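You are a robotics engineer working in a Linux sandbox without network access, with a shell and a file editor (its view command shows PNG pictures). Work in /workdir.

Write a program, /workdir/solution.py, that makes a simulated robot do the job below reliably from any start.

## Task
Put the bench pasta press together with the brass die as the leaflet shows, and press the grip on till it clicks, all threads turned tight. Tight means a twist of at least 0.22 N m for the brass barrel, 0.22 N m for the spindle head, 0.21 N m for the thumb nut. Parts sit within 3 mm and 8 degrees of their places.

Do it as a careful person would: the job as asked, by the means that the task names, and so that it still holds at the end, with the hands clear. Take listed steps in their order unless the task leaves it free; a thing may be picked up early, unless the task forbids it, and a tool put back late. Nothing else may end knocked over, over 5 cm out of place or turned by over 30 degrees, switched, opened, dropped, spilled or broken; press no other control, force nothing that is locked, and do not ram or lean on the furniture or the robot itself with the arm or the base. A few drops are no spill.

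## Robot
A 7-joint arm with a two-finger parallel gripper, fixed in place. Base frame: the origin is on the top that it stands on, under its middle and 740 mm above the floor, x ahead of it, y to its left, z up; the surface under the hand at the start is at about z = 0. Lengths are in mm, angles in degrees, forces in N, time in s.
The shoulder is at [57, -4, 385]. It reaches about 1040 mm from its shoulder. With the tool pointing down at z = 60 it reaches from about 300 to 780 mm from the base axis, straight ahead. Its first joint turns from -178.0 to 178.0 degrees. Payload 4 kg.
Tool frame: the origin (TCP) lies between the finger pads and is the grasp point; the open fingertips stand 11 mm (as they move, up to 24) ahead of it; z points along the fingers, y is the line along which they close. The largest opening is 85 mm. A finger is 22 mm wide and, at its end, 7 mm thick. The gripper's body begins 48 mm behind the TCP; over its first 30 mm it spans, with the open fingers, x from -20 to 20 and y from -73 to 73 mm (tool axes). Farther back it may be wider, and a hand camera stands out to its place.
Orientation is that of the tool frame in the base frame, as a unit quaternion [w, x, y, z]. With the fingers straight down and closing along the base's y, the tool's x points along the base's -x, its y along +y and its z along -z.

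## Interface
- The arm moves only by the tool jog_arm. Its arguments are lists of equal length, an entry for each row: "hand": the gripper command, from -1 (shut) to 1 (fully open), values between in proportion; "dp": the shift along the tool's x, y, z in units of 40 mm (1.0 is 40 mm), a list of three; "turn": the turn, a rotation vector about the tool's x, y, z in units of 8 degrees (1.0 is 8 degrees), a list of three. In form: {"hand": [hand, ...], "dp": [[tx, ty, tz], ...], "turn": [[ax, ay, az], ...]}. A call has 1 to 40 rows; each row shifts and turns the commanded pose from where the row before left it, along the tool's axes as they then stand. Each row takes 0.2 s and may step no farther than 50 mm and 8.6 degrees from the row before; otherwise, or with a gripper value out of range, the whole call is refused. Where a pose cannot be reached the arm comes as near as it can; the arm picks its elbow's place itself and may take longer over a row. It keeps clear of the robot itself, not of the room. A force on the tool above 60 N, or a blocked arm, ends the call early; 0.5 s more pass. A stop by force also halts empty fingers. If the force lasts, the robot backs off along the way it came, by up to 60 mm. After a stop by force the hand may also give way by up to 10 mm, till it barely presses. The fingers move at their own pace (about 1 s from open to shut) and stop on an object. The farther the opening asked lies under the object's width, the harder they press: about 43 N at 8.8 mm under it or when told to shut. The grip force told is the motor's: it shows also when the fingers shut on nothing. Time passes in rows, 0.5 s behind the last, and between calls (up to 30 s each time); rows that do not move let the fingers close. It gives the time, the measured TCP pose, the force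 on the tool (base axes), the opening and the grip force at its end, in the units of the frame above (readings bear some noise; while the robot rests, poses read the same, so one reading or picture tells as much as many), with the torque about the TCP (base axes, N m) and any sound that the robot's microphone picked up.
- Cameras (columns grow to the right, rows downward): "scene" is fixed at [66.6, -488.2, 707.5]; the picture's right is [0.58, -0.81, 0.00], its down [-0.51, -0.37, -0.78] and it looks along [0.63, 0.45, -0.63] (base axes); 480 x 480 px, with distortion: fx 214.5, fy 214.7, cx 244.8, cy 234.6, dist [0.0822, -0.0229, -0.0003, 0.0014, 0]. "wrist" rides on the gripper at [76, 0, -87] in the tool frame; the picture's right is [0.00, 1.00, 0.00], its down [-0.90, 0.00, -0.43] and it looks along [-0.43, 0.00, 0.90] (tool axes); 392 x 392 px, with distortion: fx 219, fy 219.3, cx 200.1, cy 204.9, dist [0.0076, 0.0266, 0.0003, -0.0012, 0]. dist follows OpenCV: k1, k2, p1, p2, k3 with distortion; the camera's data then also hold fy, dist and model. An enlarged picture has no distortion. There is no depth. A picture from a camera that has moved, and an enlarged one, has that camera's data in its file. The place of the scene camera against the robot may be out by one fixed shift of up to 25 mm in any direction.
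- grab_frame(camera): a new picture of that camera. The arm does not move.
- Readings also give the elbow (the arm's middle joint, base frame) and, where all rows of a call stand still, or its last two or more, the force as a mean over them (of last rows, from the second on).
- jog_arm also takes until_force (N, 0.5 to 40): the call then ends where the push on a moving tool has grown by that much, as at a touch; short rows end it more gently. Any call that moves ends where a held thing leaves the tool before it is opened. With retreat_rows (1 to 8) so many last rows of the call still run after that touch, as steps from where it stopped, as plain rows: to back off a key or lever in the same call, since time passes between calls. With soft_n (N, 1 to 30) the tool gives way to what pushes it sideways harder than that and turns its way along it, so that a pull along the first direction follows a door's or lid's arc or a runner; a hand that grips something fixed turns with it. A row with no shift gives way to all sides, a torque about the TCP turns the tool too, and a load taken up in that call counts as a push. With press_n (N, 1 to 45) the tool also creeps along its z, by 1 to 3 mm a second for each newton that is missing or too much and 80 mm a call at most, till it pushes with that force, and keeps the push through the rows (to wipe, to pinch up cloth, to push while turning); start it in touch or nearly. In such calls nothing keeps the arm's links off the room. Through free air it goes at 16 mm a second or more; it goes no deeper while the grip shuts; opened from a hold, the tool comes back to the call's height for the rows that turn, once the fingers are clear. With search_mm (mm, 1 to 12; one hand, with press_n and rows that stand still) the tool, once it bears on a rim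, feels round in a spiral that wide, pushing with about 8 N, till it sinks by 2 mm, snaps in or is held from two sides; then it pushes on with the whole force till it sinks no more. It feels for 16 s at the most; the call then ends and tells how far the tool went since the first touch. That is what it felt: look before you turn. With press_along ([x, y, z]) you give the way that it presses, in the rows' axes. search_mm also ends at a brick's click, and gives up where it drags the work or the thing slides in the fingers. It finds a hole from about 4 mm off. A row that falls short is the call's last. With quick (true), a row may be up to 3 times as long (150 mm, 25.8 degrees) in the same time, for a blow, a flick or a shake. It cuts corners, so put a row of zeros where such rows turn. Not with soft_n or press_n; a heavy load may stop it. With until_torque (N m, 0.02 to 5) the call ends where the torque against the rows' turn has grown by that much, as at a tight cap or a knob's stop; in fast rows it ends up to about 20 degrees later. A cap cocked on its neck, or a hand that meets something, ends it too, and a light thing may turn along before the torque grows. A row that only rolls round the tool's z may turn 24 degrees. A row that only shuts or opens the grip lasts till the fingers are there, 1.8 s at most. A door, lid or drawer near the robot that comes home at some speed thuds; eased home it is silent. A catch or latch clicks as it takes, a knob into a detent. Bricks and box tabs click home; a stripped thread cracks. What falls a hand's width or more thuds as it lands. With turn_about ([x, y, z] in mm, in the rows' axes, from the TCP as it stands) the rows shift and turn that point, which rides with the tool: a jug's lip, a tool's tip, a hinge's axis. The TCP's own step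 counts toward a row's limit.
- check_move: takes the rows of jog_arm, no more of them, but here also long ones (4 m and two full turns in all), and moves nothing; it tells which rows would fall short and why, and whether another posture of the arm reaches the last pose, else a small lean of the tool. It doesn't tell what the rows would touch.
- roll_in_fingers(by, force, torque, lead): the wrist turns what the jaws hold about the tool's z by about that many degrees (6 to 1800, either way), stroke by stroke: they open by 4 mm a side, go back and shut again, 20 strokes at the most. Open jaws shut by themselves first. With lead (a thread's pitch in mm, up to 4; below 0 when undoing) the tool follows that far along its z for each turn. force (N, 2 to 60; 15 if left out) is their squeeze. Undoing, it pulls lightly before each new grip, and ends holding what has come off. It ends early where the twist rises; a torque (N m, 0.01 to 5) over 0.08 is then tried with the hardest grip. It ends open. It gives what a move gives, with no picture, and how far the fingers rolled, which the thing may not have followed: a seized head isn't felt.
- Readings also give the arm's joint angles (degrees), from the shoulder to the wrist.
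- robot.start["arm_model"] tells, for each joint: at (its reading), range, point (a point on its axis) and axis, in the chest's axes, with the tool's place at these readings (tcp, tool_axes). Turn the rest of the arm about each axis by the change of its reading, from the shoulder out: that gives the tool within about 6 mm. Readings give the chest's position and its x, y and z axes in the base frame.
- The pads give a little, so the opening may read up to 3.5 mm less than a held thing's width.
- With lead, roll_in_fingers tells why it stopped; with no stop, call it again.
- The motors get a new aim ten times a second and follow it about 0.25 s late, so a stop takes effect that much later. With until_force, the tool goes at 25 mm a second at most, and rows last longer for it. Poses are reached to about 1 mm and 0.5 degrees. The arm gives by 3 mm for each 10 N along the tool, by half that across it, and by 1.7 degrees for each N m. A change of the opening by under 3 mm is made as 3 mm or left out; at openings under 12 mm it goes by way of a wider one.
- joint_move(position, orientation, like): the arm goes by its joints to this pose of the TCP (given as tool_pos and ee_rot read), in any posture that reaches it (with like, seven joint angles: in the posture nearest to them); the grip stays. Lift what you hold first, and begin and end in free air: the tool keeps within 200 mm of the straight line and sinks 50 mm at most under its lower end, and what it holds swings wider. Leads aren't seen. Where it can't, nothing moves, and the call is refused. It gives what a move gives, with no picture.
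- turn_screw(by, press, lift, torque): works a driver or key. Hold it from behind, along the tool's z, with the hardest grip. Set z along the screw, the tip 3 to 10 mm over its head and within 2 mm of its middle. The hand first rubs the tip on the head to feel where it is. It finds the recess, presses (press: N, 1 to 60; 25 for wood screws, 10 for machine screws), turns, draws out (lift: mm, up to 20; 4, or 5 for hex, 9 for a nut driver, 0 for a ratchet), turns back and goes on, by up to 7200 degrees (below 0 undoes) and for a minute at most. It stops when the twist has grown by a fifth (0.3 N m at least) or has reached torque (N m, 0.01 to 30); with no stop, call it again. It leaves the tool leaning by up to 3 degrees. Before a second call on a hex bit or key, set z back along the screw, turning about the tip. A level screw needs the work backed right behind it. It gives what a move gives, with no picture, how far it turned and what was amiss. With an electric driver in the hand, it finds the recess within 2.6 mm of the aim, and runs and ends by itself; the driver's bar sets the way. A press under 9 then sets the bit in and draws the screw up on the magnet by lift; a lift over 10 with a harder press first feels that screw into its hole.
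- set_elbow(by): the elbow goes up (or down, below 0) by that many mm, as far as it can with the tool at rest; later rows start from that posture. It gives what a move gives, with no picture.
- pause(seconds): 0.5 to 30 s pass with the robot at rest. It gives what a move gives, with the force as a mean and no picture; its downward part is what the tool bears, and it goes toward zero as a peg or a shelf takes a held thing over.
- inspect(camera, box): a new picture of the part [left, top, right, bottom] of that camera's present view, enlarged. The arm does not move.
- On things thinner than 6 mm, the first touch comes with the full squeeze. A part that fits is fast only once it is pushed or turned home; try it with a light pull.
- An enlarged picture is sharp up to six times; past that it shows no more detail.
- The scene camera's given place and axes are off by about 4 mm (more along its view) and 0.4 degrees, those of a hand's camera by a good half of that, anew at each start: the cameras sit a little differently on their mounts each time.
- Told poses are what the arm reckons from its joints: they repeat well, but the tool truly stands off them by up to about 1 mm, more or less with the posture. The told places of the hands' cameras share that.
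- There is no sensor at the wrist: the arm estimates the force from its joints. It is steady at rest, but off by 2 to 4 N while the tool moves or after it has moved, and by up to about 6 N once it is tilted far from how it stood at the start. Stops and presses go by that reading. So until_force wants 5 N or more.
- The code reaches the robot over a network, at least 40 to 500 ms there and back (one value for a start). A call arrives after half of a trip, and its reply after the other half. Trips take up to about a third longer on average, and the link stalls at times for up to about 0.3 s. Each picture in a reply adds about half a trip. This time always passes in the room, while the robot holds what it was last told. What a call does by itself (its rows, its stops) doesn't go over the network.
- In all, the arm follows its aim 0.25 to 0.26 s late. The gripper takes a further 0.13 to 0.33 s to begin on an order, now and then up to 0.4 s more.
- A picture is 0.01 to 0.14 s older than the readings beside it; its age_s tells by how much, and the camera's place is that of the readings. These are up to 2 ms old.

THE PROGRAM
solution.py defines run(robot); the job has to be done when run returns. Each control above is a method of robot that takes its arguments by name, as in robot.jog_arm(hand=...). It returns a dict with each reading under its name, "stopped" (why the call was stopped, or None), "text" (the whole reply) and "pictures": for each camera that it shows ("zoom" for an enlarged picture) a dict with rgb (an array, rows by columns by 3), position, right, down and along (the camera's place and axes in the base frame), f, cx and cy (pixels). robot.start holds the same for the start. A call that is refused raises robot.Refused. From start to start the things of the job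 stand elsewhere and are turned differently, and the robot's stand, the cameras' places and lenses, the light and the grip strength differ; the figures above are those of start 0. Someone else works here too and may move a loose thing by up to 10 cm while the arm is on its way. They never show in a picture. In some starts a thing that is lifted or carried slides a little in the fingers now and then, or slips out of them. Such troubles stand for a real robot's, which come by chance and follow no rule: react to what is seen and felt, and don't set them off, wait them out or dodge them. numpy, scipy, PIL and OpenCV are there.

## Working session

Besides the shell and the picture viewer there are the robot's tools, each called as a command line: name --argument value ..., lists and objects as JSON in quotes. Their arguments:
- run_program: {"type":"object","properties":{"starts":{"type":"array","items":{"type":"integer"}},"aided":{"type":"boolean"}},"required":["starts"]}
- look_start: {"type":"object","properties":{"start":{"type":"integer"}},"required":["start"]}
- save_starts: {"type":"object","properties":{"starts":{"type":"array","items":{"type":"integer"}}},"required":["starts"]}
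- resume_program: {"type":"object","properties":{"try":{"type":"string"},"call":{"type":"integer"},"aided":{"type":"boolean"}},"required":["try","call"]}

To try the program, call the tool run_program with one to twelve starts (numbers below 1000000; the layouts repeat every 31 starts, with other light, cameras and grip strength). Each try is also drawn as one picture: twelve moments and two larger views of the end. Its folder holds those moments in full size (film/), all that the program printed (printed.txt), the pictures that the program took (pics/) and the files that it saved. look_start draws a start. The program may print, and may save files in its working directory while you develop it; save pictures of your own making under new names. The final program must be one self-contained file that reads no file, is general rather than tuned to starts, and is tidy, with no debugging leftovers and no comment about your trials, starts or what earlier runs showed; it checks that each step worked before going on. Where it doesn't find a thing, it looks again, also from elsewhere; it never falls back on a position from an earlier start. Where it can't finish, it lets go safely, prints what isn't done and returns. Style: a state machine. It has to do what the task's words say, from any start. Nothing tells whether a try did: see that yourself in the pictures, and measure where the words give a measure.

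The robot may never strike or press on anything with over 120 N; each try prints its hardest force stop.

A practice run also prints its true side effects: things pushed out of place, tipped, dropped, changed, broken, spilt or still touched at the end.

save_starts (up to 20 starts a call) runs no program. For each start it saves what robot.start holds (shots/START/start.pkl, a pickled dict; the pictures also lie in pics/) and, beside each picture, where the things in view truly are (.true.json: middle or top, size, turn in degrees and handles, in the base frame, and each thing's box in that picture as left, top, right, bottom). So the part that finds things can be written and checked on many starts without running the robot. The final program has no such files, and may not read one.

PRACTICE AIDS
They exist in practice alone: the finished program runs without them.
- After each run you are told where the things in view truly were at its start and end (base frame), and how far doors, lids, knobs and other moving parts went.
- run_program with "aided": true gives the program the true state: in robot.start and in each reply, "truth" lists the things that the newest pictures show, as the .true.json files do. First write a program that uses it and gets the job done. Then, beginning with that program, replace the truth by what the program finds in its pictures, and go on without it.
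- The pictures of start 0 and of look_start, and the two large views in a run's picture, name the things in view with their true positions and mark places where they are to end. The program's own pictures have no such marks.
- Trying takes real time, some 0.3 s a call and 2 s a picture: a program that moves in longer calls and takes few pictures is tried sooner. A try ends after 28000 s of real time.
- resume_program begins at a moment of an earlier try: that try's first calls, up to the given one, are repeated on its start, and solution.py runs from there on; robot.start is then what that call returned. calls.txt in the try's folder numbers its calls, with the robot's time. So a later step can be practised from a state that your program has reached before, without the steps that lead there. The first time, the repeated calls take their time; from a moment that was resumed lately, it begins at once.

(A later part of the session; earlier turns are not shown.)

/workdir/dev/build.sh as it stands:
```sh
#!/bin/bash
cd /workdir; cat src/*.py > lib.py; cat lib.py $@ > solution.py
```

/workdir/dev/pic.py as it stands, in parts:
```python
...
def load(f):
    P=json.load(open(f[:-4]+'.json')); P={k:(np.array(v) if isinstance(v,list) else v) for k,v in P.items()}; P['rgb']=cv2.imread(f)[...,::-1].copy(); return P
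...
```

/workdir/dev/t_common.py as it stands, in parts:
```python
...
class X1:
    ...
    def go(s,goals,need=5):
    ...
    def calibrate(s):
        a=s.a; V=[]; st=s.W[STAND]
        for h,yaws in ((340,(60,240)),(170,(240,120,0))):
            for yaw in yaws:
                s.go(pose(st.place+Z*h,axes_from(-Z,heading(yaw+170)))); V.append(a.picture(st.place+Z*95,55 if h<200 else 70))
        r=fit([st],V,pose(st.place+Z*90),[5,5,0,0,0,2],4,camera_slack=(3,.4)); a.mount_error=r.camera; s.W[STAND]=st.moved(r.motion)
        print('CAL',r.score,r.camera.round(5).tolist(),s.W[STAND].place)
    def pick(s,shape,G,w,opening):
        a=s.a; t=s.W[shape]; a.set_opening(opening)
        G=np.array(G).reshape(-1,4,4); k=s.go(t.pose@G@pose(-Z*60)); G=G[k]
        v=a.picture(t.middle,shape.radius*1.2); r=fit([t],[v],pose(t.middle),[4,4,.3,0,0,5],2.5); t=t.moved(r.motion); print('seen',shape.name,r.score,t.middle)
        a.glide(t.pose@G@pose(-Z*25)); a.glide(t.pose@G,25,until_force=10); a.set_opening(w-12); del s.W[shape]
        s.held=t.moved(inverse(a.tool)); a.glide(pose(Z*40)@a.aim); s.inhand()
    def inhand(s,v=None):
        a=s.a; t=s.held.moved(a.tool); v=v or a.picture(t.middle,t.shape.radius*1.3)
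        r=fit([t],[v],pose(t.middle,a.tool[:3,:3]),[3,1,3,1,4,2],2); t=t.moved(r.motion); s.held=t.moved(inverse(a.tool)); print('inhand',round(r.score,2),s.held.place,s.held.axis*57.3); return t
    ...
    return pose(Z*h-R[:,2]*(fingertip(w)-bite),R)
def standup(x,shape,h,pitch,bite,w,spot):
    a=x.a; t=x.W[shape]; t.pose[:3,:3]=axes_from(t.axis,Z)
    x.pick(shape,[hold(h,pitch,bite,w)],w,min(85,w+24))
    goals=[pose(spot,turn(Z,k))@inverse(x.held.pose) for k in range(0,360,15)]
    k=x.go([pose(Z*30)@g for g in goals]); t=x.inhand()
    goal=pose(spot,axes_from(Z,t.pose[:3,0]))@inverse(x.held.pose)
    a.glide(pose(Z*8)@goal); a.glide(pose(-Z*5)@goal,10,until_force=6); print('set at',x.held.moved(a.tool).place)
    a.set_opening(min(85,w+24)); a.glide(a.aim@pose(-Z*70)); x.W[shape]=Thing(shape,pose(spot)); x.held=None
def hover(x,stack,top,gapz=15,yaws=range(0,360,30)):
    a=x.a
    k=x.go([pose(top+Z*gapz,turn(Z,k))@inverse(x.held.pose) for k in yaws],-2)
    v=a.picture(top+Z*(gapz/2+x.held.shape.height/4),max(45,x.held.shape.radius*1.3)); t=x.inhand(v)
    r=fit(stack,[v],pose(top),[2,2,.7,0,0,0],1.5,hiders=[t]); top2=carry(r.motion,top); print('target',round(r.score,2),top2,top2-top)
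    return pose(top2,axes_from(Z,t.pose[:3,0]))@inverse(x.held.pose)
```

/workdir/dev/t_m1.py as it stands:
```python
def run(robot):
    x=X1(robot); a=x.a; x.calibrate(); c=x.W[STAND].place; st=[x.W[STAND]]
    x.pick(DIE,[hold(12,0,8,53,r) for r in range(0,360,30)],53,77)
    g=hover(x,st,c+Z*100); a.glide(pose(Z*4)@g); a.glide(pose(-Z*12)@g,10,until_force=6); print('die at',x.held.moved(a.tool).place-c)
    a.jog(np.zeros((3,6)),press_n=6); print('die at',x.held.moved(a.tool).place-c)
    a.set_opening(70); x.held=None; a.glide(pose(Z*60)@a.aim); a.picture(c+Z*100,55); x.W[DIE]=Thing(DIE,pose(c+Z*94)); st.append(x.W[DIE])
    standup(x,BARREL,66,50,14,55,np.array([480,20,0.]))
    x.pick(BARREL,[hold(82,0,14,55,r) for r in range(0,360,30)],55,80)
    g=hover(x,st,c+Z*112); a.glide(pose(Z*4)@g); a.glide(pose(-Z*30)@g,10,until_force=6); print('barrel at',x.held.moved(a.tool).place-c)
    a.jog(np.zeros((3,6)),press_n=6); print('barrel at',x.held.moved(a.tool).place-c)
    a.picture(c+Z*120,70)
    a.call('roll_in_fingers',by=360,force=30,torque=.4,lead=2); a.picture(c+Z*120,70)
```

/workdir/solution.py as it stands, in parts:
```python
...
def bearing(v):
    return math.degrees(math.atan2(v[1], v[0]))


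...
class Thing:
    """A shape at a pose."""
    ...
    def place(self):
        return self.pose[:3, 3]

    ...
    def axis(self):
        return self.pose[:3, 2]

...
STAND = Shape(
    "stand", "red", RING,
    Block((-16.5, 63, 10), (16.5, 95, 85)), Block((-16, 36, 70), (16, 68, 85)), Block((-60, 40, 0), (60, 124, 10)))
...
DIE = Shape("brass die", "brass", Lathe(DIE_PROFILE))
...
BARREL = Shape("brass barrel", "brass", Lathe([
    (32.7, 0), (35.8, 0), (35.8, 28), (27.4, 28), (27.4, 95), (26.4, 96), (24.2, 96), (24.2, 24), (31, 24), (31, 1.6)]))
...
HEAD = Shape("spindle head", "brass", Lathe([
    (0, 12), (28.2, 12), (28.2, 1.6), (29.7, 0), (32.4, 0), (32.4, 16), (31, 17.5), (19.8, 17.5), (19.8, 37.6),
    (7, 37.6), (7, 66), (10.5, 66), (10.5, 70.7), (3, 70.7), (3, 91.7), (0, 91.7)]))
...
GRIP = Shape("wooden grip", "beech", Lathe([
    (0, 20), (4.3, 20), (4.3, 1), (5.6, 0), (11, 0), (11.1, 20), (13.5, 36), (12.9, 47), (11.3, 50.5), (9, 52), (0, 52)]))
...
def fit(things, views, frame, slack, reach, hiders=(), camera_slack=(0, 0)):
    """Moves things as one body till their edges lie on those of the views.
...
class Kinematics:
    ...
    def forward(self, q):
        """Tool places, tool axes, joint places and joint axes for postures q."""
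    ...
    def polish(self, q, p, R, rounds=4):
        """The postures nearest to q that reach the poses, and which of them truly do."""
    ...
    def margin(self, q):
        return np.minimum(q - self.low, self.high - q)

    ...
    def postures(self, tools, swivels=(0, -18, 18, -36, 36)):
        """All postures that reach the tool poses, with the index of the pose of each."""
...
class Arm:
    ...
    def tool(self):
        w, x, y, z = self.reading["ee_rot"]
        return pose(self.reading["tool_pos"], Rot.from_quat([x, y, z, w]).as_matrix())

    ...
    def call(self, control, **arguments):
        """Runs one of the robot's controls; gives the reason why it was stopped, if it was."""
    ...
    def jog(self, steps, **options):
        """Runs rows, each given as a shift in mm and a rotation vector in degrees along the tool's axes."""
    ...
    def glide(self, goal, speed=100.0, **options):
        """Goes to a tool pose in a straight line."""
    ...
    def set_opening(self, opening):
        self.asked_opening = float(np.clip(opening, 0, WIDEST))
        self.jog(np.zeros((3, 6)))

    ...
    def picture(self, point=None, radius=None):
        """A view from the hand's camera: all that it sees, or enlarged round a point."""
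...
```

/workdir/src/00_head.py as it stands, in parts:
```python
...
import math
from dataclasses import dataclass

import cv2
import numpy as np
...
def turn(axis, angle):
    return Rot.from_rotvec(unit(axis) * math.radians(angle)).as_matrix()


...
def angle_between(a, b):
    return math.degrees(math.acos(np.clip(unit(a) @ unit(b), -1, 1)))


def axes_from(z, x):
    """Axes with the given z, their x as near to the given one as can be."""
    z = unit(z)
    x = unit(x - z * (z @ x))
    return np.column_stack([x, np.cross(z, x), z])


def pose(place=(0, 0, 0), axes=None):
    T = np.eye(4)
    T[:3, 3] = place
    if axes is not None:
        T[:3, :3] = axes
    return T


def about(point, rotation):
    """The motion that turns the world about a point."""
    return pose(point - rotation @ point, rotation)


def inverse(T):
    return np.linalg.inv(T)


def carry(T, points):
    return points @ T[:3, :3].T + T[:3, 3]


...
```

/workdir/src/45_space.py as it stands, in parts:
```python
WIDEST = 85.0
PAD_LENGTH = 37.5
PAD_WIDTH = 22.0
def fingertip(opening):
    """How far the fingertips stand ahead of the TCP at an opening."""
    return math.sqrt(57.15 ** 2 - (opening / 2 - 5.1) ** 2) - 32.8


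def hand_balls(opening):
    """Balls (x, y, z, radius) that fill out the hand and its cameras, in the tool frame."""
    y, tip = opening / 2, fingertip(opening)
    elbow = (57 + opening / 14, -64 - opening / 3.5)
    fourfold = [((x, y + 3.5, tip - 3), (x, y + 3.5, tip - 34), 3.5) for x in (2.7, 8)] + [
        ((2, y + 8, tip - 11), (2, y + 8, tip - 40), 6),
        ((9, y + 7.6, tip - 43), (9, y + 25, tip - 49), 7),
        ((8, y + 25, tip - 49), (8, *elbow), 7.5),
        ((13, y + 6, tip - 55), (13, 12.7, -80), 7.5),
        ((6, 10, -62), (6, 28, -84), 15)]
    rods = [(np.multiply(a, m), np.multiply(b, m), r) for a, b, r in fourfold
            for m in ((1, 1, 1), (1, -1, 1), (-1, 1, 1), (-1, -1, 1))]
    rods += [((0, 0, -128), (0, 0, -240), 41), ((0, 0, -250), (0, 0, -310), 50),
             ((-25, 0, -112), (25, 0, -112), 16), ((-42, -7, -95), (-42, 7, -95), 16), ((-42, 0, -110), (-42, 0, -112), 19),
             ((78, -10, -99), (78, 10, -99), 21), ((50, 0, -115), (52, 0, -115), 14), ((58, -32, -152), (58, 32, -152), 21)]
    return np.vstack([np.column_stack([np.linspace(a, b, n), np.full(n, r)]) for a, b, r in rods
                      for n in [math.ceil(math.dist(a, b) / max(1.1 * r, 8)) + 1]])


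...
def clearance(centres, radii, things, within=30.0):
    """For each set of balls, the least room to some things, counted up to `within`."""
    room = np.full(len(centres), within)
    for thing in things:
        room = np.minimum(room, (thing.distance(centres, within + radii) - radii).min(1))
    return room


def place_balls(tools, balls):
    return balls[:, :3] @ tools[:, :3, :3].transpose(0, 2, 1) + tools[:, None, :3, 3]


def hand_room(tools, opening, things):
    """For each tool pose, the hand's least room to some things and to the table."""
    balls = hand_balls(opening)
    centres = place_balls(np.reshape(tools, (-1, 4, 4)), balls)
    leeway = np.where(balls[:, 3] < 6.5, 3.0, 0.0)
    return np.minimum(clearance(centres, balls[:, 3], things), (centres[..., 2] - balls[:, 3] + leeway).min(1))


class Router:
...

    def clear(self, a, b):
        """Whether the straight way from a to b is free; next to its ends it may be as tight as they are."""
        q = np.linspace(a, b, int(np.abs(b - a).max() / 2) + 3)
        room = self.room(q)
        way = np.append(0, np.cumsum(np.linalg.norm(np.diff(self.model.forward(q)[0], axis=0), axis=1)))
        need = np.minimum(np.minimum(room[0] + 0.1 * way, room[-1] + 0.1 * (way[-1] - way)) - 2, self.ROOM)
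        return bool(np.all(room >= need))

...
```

```bash
cd /workdir
cat > src/60_plan.py <<'EOF'
# ---------------------------------------------------------------- planning grasps

STAND_OFF = 55.0
LIFT = 30.0


@dataclass(eq=False)
class Hold:
    """The tool's pose in a part's frame, with the width between the pads."""

    tool: np.ndarray
    width: float
    cost: float = 0.0

    def spun(self, angle):
        return Hold(pose(axes=turn(Z, angle)) @ self.tool, self.width, self.cost)


def hold_at(point, width, bite, pitch=0.0):
    """The hold with a point `bite` behind the fingertips, the tool leaning by `pitch` from the part's axis."""
    axes = turn(Y, pitch) @ axes_from(-Z, -X)
    return Hold(pose(point - axes[:, 2] * (fingertip(width) - bite), axes), width)


def round_holds(shape, seats, balance):
    """The sound holds on a round part; a seat is a stretch (low, high, width) that the pads can bear on."""
    part, holds = [Thing(shape, pose(Z * 1000))], []
    for low, high, width in seats:
        line = np.arange(low + 0.5, high)[:, None] * Z
        for pitch in range(-130, 131, 10):
            for bite in (2, 5, 8, 12, 17):
                found = []
                for height in np.linspace(low + 2, high - 2, max(3, int(high - low) // 4)):
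                    hold = hold_at(Z * height, width, bite, pitch)
                    x, _, z = carry(inverse(hold.tool), line).T
                    behind = fingertip(width) - z
                    depth = np.min([PAD_WIDTH / 2 - np.abs(x), behind, PAD_LENGTH - behind], axis=0)
                    contact = line[depth > 0.5, 2]
                    if len(contact) >= 8 and depth.max() >= 4:
                        hold.cost = 12 / len(contact) + 3 / depth.max() + abs(contact.mean() - balance) / 60
                        found.append(hold)
                if found:
                    tools = part[0].pose @ np.array([hold.tool for hold in found])
                    free = hand_room(tools, width + 4, part) > 1
                    for back in (0, 15, 30):
                        free &= hand_room(tools @ pose(-Z * back), min(width + 12, WIDEST), part) > 3
                    holds += sorted((hold for hold, ok in zip(found, free) if ok), key=lambda hold: hold.cost)[:2]
    return holds


@dataclass
class Reach:
    """A way to take hold of a thing or to let go of it."""

    tool: np.ndarray
    posture: np.ndarray
    opening: float
    cost: float


@dataclass
class Transfer:
    """How a part is taken, and the pose that it is brought to."""

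    hold: Hold
    take: Reach
    goal: np.ndarray
    cost: float


class Planner:
    """Chooses grasps and set-downs that the arm can reach among the things about."""

    def __init__(self, model, things):
        self.model, self.things = model, things

    def reaches(self, tools, width, spare=(22, 11)):
        """For each tool pose the best Reach, or None; the hand must be able to back out of it and to rise from it."""
        tools = np.reshape(tools, (-1, 4, 4))
        result = [None] * len(tools)
        live = np.flatnonzero(hand_room(tools, width, []) > 3.5)
        room, opening = np.full(len(live), -np.inf), np.zeros(len(live))
        for extra in spare:
            wide = min(width + extra, WIDEST)
            ways = [tools[live] @ pose(-Z * back) for back in (0, STAND_OFF / 2, STAND_OFF)]
            ways.append(pose(Z * LIFT) @ tools[live])
            free = np.min([hand_room(way, wide, self.things, table=False) for way in ways], axis=0)
            free[hand_room(tools[live], wide, []) < 3.5] = -np.inf
            better = (room < 6) & (free > room + 1)
            room[better], opening[better] = free[better], wide
        live, opening, room = live[room > 2], opening[room > 2], room[room > 2]
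        q, index = self.model.postures(tools[live])
        if not len(q):
            return result
        at = tools[live][index]
        strain = self.model.strain(q)
        for way in (at @ pose(-Z * STAND_OFF), pose(Z * LIFT) @ at):
            moved, good = self.model.polish(q, way[:, :3, 3], way[:, :3, :3], 3)
            good &= self.model.margin(moved).min(1) > 4
            strain = np.where(good, np.maximum(strain, self.model.strain(moved)), np.inf)
        strain[(arm_room(self.model, q, self.things) < 15) | (self_room(self.model, q) < 30)] = np.inf
        cost = strain + 1.5 * np.maximum(1 - room[index] / 14, 0) ** 2 + 0.3 * (opening[index] < width + 15)
        for k in np.argsort(-cost):
            if np.isfinite(cost[k]):
                result[live[index[k]]] = Reach(at[k], q[k], opening[index[k]], cost[k])
        return result

    def takes(self, thing, holds, spins):
        """The ways to take a thing, as (hold, reach) with the cheapest first; one for each of the holds."""
        found = []
        for width in {hold.width for hold in holds}:
            tried = [(k, hold.spun(spin)) for k, hold in enumerate(holds) if hold.width == width for spin in spins]
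            tools = thing.pose @ np.array([hold.tool for _, hold in tried])
            level = np.flatnonzero((np.abs(tools[:, 2, 1]) < 0.45) & (tools[:, 2, 2] < -0.1))
            for k, reach in zip(level, self.reaches(tools[level], width)):
                if reach:
                    reach.cost += tried[k][1].cost + 3 * reach.tool[2, 1] ** 2 + (1 + reach.tool[2, 2]) ** 2
                    found.append((*tried[k], reach))
        best = {}
        for k, hold, reach in sorted(found, key=lambda entry: entry[2].cost):
            best.setdefault(k, (hold, reach))
        return list(best.values())

    def set_down(self, hold, goals):
        """The best of some poses to leave a held part in, as (cost, pose), or None."""
        reaches = self.reaches(goals @ hold.tool, hold.width)
        costs = [reach.cost + (1 + reach.tool[2, 2]) ** 2 if reach else np.inf for reach in reaches]
        best = int(np.argmin(costs))
        return (costs[best], goals[best]) if reaches[best] else None

    def transfer(self, takes, goals, tries=14):
        """The cheapest Transfer that begins with one of the takes and ends at one of the goals, or None."""
        def tilt_cost(hold):
            tools = goals @ hold.tool
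            above = hand_room(tools[::7], hold.width, []) > 3.5
            return ((1 + tools[::7, 2, 2][above]) ** 2).min() if above.any() else np.inf

        bounds = [reach.cost + tilt_cost(hold) for hold, reach in takes]
        best = None
        for k in np.argsort(bounds)[:tries]:
            if bounds[k] >= (best.cost - 0.1 if best else np.inf):
                break
            hold, reach = takes[k]
            leave = self.set_down(hold, goals)
            if leave and (best is None or reach.cost + leave[0] < best.cost):
                best = Transfer(hold, reach, leave[1], reach.cost + leave[0])
        return best


EOF
python3 - <<'EOF'
s=open('/workdir/src/45_space.py').read()
a=s.index('def hand_room'); b=s.index('    def clear(')
s=s[:a]+'''def hand_room(tools, opening, things, table=True):
    """For each tool pose, the hand's least room to some things and to the table."""
    balls = hand_balls(opening)
    centres = place_balls(np.reshape(tools, (-1, 4, 4)), balls)
    room = clearance(centres, balls[:, 3], things)
    leeway = np.where(balls[:, 3] < 6.5, 1.5, -3.0)
    return np.minimum(room, (centres[..., 2] - balls[:, 3] + leeway).min(1)) if table else room


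def arm_room(model, q, things):
    """For each posture, the least room round the elbow and the forearm."""
    joints = model.forward(q)[2]
    chain = [joints[:, a] + s * (joints[:, b] - joints[:, a])
             for a, b, shares in ((1, 3, (0.5, 0.75)), (3, 5, np.linspace(0, 1, 7))) for s in shares]
    centres = np.stack(chain, 1)
    return np.minimum(clearance(centres, 55.0, things), centres[..., 2].min(1) - 55)


def self_room(model, q):
    """For each posture, about how much room the hand has to the upper arm."""
    p, R, joints, _ = model.forward(q)
    centres = p[:, None] + np.array([[0, 0, 20], [0, 0, -100], [55, 0, -110], [0, 0, -220]]) @ R.transpose(0, 2, 1)
    link = joints[:, 3, None] - joints[:, 1, None]
    offset = centres - joints[:, 1, None]
    share = np.clip((offset * link).sum(2) / (link ** 2).sum(2), 0, 1)
    return np.linalg.norm(offset - share[..., None] * link, axis=2).min(1) - 110


class Router:
    """Finds ways through joint space that keep the arm and what it holds off the things about."""

    ROOM = 25.0

    def __init__(self, model, things, opening, held=None):
        self.model, self.things = model, things
        self.balls = hand_balls(opening)
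        if held is not None:
            skin = carry(held.pose, held.shape.corners[::3])
            self.balls = np.vstack([self.balls, np.column_stack([skin, np.full(len(skin), 3.0)])])

    def room(self, q):
        centres, radii = place_balls(self.model.tools(q), self.balls), self.balls[:, 3]
        return np.min([clearance(centres, radii, self.things), (centres[..., 2] - radii).min(1),
                       arm_room(self.model, q, self.things), self_room(self.model, q)], axis=0)

'''+s[b:]
s=s.replace('def hand_balls','@cache\ndef hand_balls')
open('/workdir/src/45_space.py','w').write(s)
s=open('/workdir/src/00_head.py').read()
s=s.replace('from dataclasses import dataclass\n','from dataclasses import dataclass\nfrom functools import cache\n')
open('/workdir/src/00_head.py','w').write(s)
s=open('/workdir/dev/t_common.py').read()
a=s.index('def standup'); b=s.index('    a.glide(pose(Z*8)')
s=s[:a]+'''SEATS={BARREL:([(28,96,54.8)],38),HEAD:([(17.5,37.6,39),(0,16,64.8)],24),GRIP:([(30,50,26.5)],30)}
def plan_up(model,W,shape,spot):
    t=W[shape]; t.pose[:3,:3]=axes_from(t.axis,Z)
    P=Planner(model,[v for k,v in W.items() if k is not shape])
    H=round_holds(shape,*SEATS[shape]); T=P.takes(t,H,[-20,-10,0,10,20,160,170,180,190,200])
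    tr=P.transfer(T,np.array([pose(spot,turn(Z,k)) for k in range(0,360,15)]))
    print(shape.name,len(H),len(T),tr and (tr.cost,tr.hold.width,tr.hold.cost,tr.hold.tool[:3,3],angle_between(tr.hold.tool[:3,2],-Z),angle_between(tr.take.tool[:3,2],-Z),tr.take.posture,tr.take.opening))
    return tr
def standup(x,shape,spot):
    a=x.a; tr=plan_up(a.model,x.W,shape,spot); w=tr.hold.width
    x.pick(shape,[tr.hold.tool],w,tr.take.opening)
    goals=[pose(spot,turn(Z,k))@inverse(x.held.pose) for k in range(0,360,15)]
    k=x.go([pose(Z*30)@tr.goal@inverse(x.held.pose)]); t=x.inhand()
    goal=pose(spot,axes_from(Z,t.pose[:3,0]))@inverse(x.held.pose)
'''+s[b:]
open('/workdir/dev/t_common.py','w').write(s)
s=open('/workdir/dev/t_m1.py').read().replace('standup(x,BARREL,66,50,14,55,','standup(x,BARREL,')
open('/workdir/dev/t_m1.py','w').write(s)
EOF
dev/build.sh dev/t_common.py dev/t_m1.py; python3 -c "
from solution import *
import pickle,time
class R: start=pickle.load(open('shots/1/start.pkl','rb'))
x=X1(R)
for s in (BARREL,HEAD,GRIP):
    t=time.time(); plan_up(x.a.model,x.W,s,np.array([480,20,0.])); print(time.time()-t)
"
```

```text
brass barrel 250 84 None
0.7917559146881104
spindle head 298 78 None
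0.6581547260284424
wooden grip 258 46 None
0.22113609313964844
```

```bash
cd /workdir; python3 -c "
from solution import *
import pickle,time
class R: start=pickle.load(open('shots/1/start.pkl','rb'))
x=X1(R); spot=np.array([480,20,0.])
for shape in (BARREL,HEAD,GRIP):
    t=x.W[shape]; t.pose[:3,:3]=axes_from(t.axis,Z)
    P=Planner(x.a.model,[v for k,v in x.W.items() if k is not shape])
    H=round_holds(shape,*SEATS[shape]); T=P.takes(t,H,[-20,-10,0,10,20,160,170,180,190,200])
    G=np.array([pose(spot,turn(Z,k)) for k in range(0,360,15)])
    seen=set()
    for h,r in T:
        k=round(angle_between(h.tool[:3,2],-Z))*np.sign(h.tool[2,0])
        if k in seen: continue
        seen.add(k); print(shape.name,k,round(r.cost,2),round(angle_between(r.tool[:3,2],-Z)),hand_room(G@h.tool,h.width,[]).max().round(1),P.set_down(h,G) is not None)
"
```

```text
brass barrel -110.0 1.03 13 -111.7 False
brass barrel -120.0 1.11 23 -159.9 False
brass barrel 110.0 1.12 16 -111.7 False
brass barrel 120.0 1.2 23 -151.4 False
brass barrel -130.0 1.34 33 -199.8 False
brass barrel -100.0 1.34 20 -73.4 False
brass barrel 100.0 1.34 20 -62.2 False
brass barrel 130.0 1.49 34 -199.8 False
brass barrel -90.0 2.09 21 -56.0 False
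brass barrel 90.0 2.09 21 -18.0 False
spindle head 100.0 1.4 12 -73.7 False
spindle head 90.0 1.44 22 -28.4 False
spindle head -100.0 1.45 12 -84.9 False
spindle head -90.0 1.48 22 -66.4 False
spindle head 80.0 1.66 33 -6.1 False
spindle head -80.0 1.7 33 -45.5 False
spindle head -110.0 2.32 19 -153.3 False
spindle head 110.0 2.32 19 -153.3 False
spindle head -120.0 2.86 20 -201.7 False
spindle head 120.0 2.86 20 -201.7 False
spindle head 70.0 4.35 43 -12.8 False
spindle head -70.0 4.62 43 -50.2 False
wooden grip 110.0 1.12 24 -124.4 False
wooden grip -110.0 1.12 24 -124.4 False
wooden grip 100.0 1.12 14 -69.6 False
wooden grip -100.0 1.12 14 -80.7 False
wooden grip 120.0 1.24 34 -177.4 False
wooden grip -120.0 1.24 34 -177.4 False
wooden grip 130.0 1.24 44 -220.3 False
wooden grip -130.0 1.24 44 -220.3 False
wooden grip 90.0 1.34 4 -24.0 False
wooden grip -90.0 1.34 4 -62.0 False
wooden grip 80.0 1.51 12 -1.0 False
wooden grip -80.0 1.51 12 -40.4 False
```

```bash
cd /workdir
python3 - <<'EOF'
s=open('/workdir/src/60_plan.py').read()
s=s.replace('''                    holds += sorted((hold for hold, ok in zip(found, free) if ok), key=lambda hold: hold.cost)[:2]
''','''                    found = [hold for hold, ok in zip(found, free) if ok]
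                    holds += {min(found, key=lambda hold: hold.cost), found[len(found) // 2], found[-1]} if found else []
''')
s=s.replace('''        def tilt_cost(hold):
            tools = goals @ hold.tool
            above = hand_room(tools[::7], hold.width, []) > 3.5
            return ((1 + tools[::7, 2, 2][above]) ** 2).min() if above.any() else np.inf
''','''        def tilt_cost(hold):
            tools = goals[::5] @ hold.tool
            free = hand_room(tools, min(hold.width + 11, WIDEST), self.things) > 2
            return lean_cost(tools[free]).min() if free.any() else np.inf
''')
s=s.replace("(1 + reach.tool[2, 2]) ** 2","lean_cost(reach.tool)")
s=s.replace('''class Planner:''','''def lean_cost(tools):
    """Nothing for a tool that points down, one for a level one."""
    return (1 + tools[..., 2, 2]) ** 2


class Planner:''')
open('/workdir/src/60_plan.py','w').write(s)
EOF
cat >> dev/t_common.py <<'EOF'
def plan_mount(x,shape,place):
    t=x.W[shape]; t.pose[:3,:3]=axes_from(t.axis,Z)
    P=Planner(x.a.model,[v for k,v in x.W.items() if k is not shape])
    H=round_holds(shape,*SEATS[shape]); T=P.takes(t,H,[-20,-10,0,10,20,160,170,180,190,200])
    tr=P.transfer(T,np.array([pose(place,turn(Z,k)) for k in range(0,360,15)]))
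    print(shape.name,len(H),len(T),tr and (tr.cost,tr.hold.width,tr.hold.cost,tr.hold.tool[:3,3],tr.hold.tool[2,:3],angle_between(tr.hold.tool[:3,2],-Z),angle_between(tr.take.tool[:3,2],-Z),tr.take.posture,tr.take.opening))
    return tr
def direct(x,shape,stack,top,depth):
    a=x.a; tr=plan_mount(x,shape,top); w=tr.hold.width
    x.pick(shape,[tr.hold.tool],w,tr.take.opening)
    g=hover(x,stack,top,yaws=[bearing(tr.goal[:3,0])])
    a.glide(pose(Z*4)@g); a.glide(pose(-Z*depth)@g,15,until_force=8); print('AT',x.held.moved(a.tool).place-top)
    a.jog(np.zeros((4,6)),press_n=8,press_along=(-a.tool[2,:3]).tolist()); print('AT',x.held.moved(a.tool).place-top)
    t=x.inhand(); print('AT',t.place-top,t.axis*57.3)
    a.set_opening(min(85,w+22)); x.held=None; a.glide(a.aim@pose(-Z*70))
    return look(x,Thing(shape,pose([top[0],top[1],t.place[2]])),stack)
def look(x,t,stack):
    v=x.a.picture(t.middle-Z*10,t.shape.radius*1.2+10); r=fit([t],[v],pose(t.middle),[1,1,3,1,1,0],2); t=t.moved(r.motion); x.W[t.shape]=t
    r2=fit(stack,[v],pose(t.place),[1,1,1,0,0,0],1,hiders=[t])
    print('LOOK',t.shape.name,round(r.score,2),t.place,t.axis*57.3,'stack',round(r2.score,2),carry(r2.motion,t.place)-t.place); return t
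def topgrasp(x,t,h,bite,w):
    a=x.a; G=[pose(t.place,turn(Z,k))@hold_at(Z*h,w,bite).tool for k in range(0,360,30)]
    k=x.go([pose(Z*55)@g for g in G]); a.glide(G[k],until_force=10)
EOF
cat > dev/t_m1.py <<'EOF'
def run(robot):
    x=X1(robot); a=x.a; x.calibrate(); c=x.W[STAND].place; st=[x.W[STAND]]
    x.pick(DIE,[hold(12,0,8,53,r) for r in range(0,360,30)],53,77)
    g=hover(x,st,c+Z*100); a.glide(pose(Z*4)@g); a.glide(pose(-Z*12)@g,10,until_force=8); print('die at',x.held.moved(a.tool).place-c)
    a.jog(np.zeros((3,6)),press_n=10); print('die at',x.held.moved(a.tool).place-c)
    a.set_opening(70); x.held=None; a.glide(pose(Z*60)@a.aim); st.append(look(x,Thing(DIE,pose(c+Z*94)),st))
    t=direct(x,BARREL,st,c+Z*112,30)
    topgrasp(x,Thing(BARREL,pose([c[0],c[1],t.place[2]])),80,12,55)
    look(x,t,st)
    a.call('roll_in_fingers',by=360,force=30,torque=.4,lead=2); look(x,t,st)
    a.call('roll_in_fingers',by=1800,force=30,torque=.4,lead=2); look(x,Thing(BARREL,pose(c+Z*89)),st)
EOF
dev/build.sh dev/t_common.py dev/t_m1.py; python3 -c "
from solution import *
import pickle,time
class R: start=pickle.load(open('shots/1/start.pkl','rb'))
x=X1(R); c=x.W[STAND].place
for s,z in ((BARREL,100),(HEAD,180),(GRIP,260)):
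    t=time.time(); plan_mount(x,s,c+Z*z); print(time.time()-t)
"
cat > dev/log.sh <<'EOF'
#!/bin/bash
d=${2:-$(ls -d /workdir/runs/* | tail -1)}; echo $d; grep -v '>> joint_move' $d/printed.txt | sed -E "s/, 'stopped in row [0-9]+': \"[^\"]*\"//; s/the force on the tool changed by as much as was asked; the commanded pose now lies on the row's line, as far along as the tool got/FORCE/; s/\{\} \[\]$//; s/'mean force'/mf/" | grep -v '^>> jog_arm {} [^{]*$' | cut -c1-${W:-520} | tail -n ${1:-40}
EOF
chmod +x dev/log.sh
```

```text
brass barrel 375 122 (np.float64(2.735925554636296), 54.8, np.float64(0.9642956166892538), array([ 7.24, -2.63, 44.64]), array([-0.98,  0.  ,  0.17]), 100.0, 19.951785445447143, array([   0.04,   51.87,    0.09,  124.15,  130.44,  -22.39, -104.97]), np.float64(76.8))
1.1343083381652832
spindle head 382 110 (np.float64(2.339670251442799), 39, np.float64(1.4036840113209959), array([14.07, -2.48, 38.12]), array([ 0.98,  0.  , -0.17]), 80.0, 32.99482304858732, array([46.48, 77.58,  0.02, 47.46, 17.74, 83.61, 10.06]), np.float64(61.0))
0.9255127906799316
wooden grip 323 54 (np.float64(2.191160756325881), 26.5, np.float64(1.2855706142697587), array([18.2 ,  3.21, 43.26]), array([ 0.98,  0.  , -0.17]), 80.0, 11.59382979732429, array([ 10.05,  81.09,  -0.01,  30.39, -12.32,  66.3 , -39.07]), np.float64(48.5))
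0.3139932155609131
```

run_program --starts '[1]' --aided true

```text
start 1: the program crashed; ended at 83 s after 48 calls; force stops 0; side effects: bp barrel is still touched; picture: runs/011_start1/film.png
truly, at the start (base frame, mm): brass die middle [282.0, 270.0, 9.0], turned -134.0 degrees; piston middle [148.0, 403.0, 21.0], turned -80.0 degrees; crank arm middle [541.0, 183.0, 14.0], turned -12.0 degrees; brass barrel middle [354.0, 92.0, 33.0], turned -157.0 degrees; spindle head middle [495.0, 321.0, 19.0], turned 27.0 degrees; thumb nut middle [641.0, 144.0, 10.0], turned -93.0 degrees; wooden grip middle [750.0, 199.0, 13.0], turned 145.0 degrees; leaflet middle [370.0, 574.0, 133.0], turned -4.0 degrees; blue die middle [120.0, 210.0, 9.0], turned 0.0 degrees
truly, at the end (base frame, mm): brass die middle [281.0, 272.0, 9.0], turned -137.0 degrees; piston middle [148.0, 403.0, 21.0], turned -80.0 degrees; crank arm middle [541.0, 183.0, 14.0], turned -12.0 degrees; brass barrel middle [469.0, 75.0, 96.0], turned 17.0 degrees; spindle head middle [495.0, 321.0, 19.0], turned 27.0 degrees; thumb nut middle [641.0, 144.0, 10.0], turned -93.0 degrees; wooden grip middle [750.0, 199.0, 13.0], turned 145.0 degrees; crank rest middle [608.0, 217.0, 6.0], turned 8.0 degrees; blue die middle [120.0, 210.0, 9.0], turned 0.0 degrees
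2.7368619537566405), 54.8, np.float64(0.9642956166892538), array([ 7.24, -2.63, 44.64]), array([-0.98,  0.  ,  0.17]), 100.0, 19.951785445447143, array([   0.04,   51.87,    0.09,  124.15,  130.44,  -22.39, -104.97]), np.float64(76.8))
>> jog_arm {} 53.8 [386.7, 301.2, 178.4] [-0.1, -0.4, 0.2] [0.0, 0.03, -0.08] 77.3 0.0 {'mean force': [-0.1, -0.44, 0.18]} []
>> joint_move {} 58.4 [553.9, 276.4, 202.0] [-1.2, -0.3, -0.1] [0.38, -0.07, -0.04] 77.3 0.2 {} []
>> joint_move {} 62.7 [366.4, 72.5, 146.5] [-1.1, 0.4, -0.7] [-0.04, 0.11, -0.15] 77.3 0.1 {} []
>> joint_move {} 63.8 [366.6, 73.4, 95.8] [-0.5, -0.5, -0.7] [0.22, 0.15, -0.04] 77.3 0.0 {} []
seen brass barrel 0.6847335506591639 [353.09  91.46  32.69]
>> jog_arm {} 65.0 [360.5, 82.1, 64.0] [-1.3, 0.8, -0.3] [0.06, 0.02, -0.04] 77.3 0.1 {} []
>> jog_arm {'until_force': 10} 66.5 [356.4, 89.9, 40.2] [-0.9, 1.5, -0.1] [-0.17, -0.2, 0.09] 77.3 0.1 {} []
>> jog_arm {} 68.5 [356.3, 90.0, 40.4] [-1.5, 3.6, 0.3] [-0.25, -0.25, 0.06] 54.0 35.8 {'mean force': [-1.16, 2.64, 0.45]} []
>> jog_arm {} 69.4 [355.8, 90.1, 80.6] [0.6, -1.8, -6.5] [0.25, 0.24, -0.09] 54.0 35.2 {} []
inhand 0.65 [45.65  0.78 -0.16] [-56.53  -0.46   9.37]
>> joint_move {} 72.5 [238.3, 220.4, 132.2] [-3.2, -1.4, -8.1] [0.48, 0.01, -0.61] 54.0 36.0 {} []
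REFUSED joint_move was refused: it found no way there; nothing moved
>> joint_move {} 73.7 [238.4, 220.2, 181.8] [-2.4, -0.1, -9.8] [0.56, 0.12, -0.42] 54.0 36.1 {} []
REFUSED joint_move was refused: it found no way there; nothing moved
REFUSED joint_move was refused: it found no way there; nothing moved
>> joint_move {} 76.1 [238.6, 220.3, 372.1] [-3.2, -0.1, -8.9] [0.57, 0.15, -0.49] 54.0 35.9 {} []
>> joint_move {} 83.2 [467.9, 71.7, 103.4] [-1.6, -0.2, -6.4] [0.2, -0.12, -0.15] 54.0 35.3 {} []
REFUSED joint_move was refused: it found no way there; nothing moved
Traceback (most recent call last):
  File "solution.py", line 1025, in run
    t=direct(x,BARREL,st,c+Z*112,30)
  File "solution.py", line 1006, in direct
    g=hover(x,stack,top,yaws=[bearing(tr.goal[:3,0])])
  File "solution.py", line 992, in hover
    k=x.go([pose(top+Z*gapz,turn(Z,k))@inverse(x.held.pose) for k in yaws],-2)
  File "solution.py", line 954, in go
    raise Setback('no way')
<run_path>.Setback: no way
```

```bash
cd /workdir; dev/log.sh 34 | head -28
```

```text
/workdir/runs/011_start1
inhand 0.07 [-0.26 -0.15 22.86] [ -7.64  -0.03 -56.79]
REFUSED the arm was stopped on its way: the held thing left the tool; the commanded pose is now the measured one
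inhand 0.08 [-0.1  -0.13 23.77] [ -8.64   0.07 -56.65]
target 0.68 [389.36 299.51 100.45] [ 0.07 -0.09  0.45]
>> jog_arm {'until_force': 8} 46.3 [386.0, 302.2, 123.5] [-0.4, 0.1, 1.1] [0.05, 0.12, 0.02] 41.3 0.2 {'stopped': "stopped in row 6: FORCE"} []
die at [ -0.2    0.72 100.01]
>> jog_arm {'press_n': 10} 47.4 [386.3, 302.4, 123.3] [-3.3, 0.2, 10.3] [-0.08, 0.25, 0.01] 42.0 1.3 {mf: [-2.7, 0.68, 8.08]} []
die at [ 0.05  0.94 99.8 ]
>> jog_arm {} 49.6 [386.5, 302.2, 123.4] [0.4, -0.2, -0.5] [0.1, 0.05, -0.01] 70.3 0.1 {mf: [0.47, -0.22, -0.4]} []
LOOK brass die 0.4 [387.21 301.03  90.6 ] [ 2.94 -0.88 57.22] stack 0.75 [ 0.16  0.02 -0.52]
brass barrel 375 122 (np.float64(2.7368619537566405), 54.8, np.float64(0.9642956166892538), array([ 7.24, -2.63, 44.64]), array([-0.98,  0.  ,  0.17]), 100.0, 19.951785445447143, array([   0.04,   51.87,    0.09,  124.15,  130.44,  -22.39, -104.97]), np.float64(76.8))
>> jog_arm {} 53.8 [386.7, 301.2, 178.4] [-0.1, -0.4, 0.2] [0.0, 0.03, -0.08] 77.3 0.0 {mf: [-0.1, -0.44, 0.18]} []
seen brass barrel 0.6847335506591639 [353.09  91.46  32.69]
>> jog_arm {'until_force': 10} 66.5 [356.4, 89.9, 40.2] [-0.9, 1.5, -0.1] [-0.17, -0.2, 0.09] 77.3 0.1 
>> jog_arm {} 68.5 [356.3, 90.0, 40.4] [-1.5, 3.6, 0.3] [-0.25, -0.25, 0.06] 54.0 35.8 {mf: [-1.16, 2.64, 0.45]} []
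inhand 0.65 [45.65  0.78 -0.16] [-56.53  -0.46   9.37]
REFUSED joint_move was refused: it found no way there; nothing moved
REFUSED joint_move was refused: it found no way there; nothing moved
REFUSED joint_move was refused: it found no way there; nothing moved
REFUSED joint_move was refused: it found no way there; nothing moved
Traceback (most recent call last):
  File "solution.py", line 1025, in run
    t=direct(x,BARREL,st,c+Z*112,30)
```

```bash
cd /workdir; ls -la; wc -l src/*.py dev/*; ls runs data shots | head -80
```

```text
total 164
drwxr-xr-x 10 agent agent  4096 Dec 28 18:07 .
drwxr-xr-x 22 root  root   4096 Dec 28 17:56 ..
drwxr-xr-x  3 agent agent  4096 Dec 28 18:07 data
drwxr-xr-x  2 agent agent  4096 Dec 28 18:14 dev
-rw-r--r--  1 agent agent 21913 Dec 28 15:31 layouts.txt
-rw-r--r--  1 agent agent 42915 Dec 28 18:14 lib.py
drwxr-xr-x  2 agent agent  4096 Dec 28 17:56 pics
drwxr-xr-x 11 agent agent  4096 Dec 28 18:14 runs
drwxr-xr-x 33 agent agent  4096 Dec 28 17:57 shots
-rw-r--r--  1 agent agent 49801 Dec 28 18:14 solution.py
drwxr-xr-x  2 agent agent  4096 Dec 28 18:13 src
drwxr-xr-x  3 agent agent  4096 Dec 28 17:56 start0
drwxr-xr-x  2 agent agent  4096 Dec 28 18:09 tmp
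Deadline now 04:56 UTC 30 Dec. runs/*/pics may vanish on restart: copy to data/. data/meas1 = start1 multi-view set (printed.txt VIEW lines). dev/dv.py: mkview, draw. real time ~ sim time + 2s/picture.
joint_move sometimes refuses ("found no way") -> need fallback.
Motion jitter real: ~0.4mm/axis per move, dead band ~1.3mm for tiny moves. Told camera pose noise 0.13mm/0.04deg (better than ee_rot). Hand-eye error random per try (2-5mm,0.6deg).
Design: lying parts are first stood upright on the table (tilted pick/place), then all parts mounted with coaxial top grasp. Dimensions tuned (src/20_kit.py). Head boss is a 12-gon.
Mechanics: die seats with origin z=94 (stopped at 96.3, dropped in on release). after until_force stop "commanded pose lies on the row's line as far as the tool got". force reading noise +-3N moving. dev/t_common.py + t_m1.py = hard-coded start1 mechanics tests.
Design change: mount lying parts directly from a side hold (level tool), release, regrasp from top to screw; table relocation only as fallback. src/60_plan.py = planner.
   87 src/00_head.py
  167 src/10_shapes.py
   36 src/20_kit.py
  136 src/30_fit.py
   85 src/40_kin.py
  139 src/45_space.py
  128 src/50_arm.py
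  155 src/60_plan.py
   58 dev/base.py
    2 dev/build.sh
   19 dev/dv.py
   70 dev/kin.py
    2 dev/log.sh
   21 dev/meas.py
   21 dev/meas2.py
   39 dev/meas3.py
   14 dev/mont.py
   19 dev/pic.py
   42 dev/t_collect.py
   85 dev/t_common.py
   11 dev/t_m1.py
   10 dev/views.py
 1346 total
data:
meas1

runs:
003_start1
004_start1
005_start1
006_start1
007_start1
008_start1
009_start1
010_start1
011_start1

shots:
0
1
10
11
12
13
14
15
16
17
18
19
2
20
21
22
23
24
25
26
27
28
29
3
30
4
5
6
7
8
9
```

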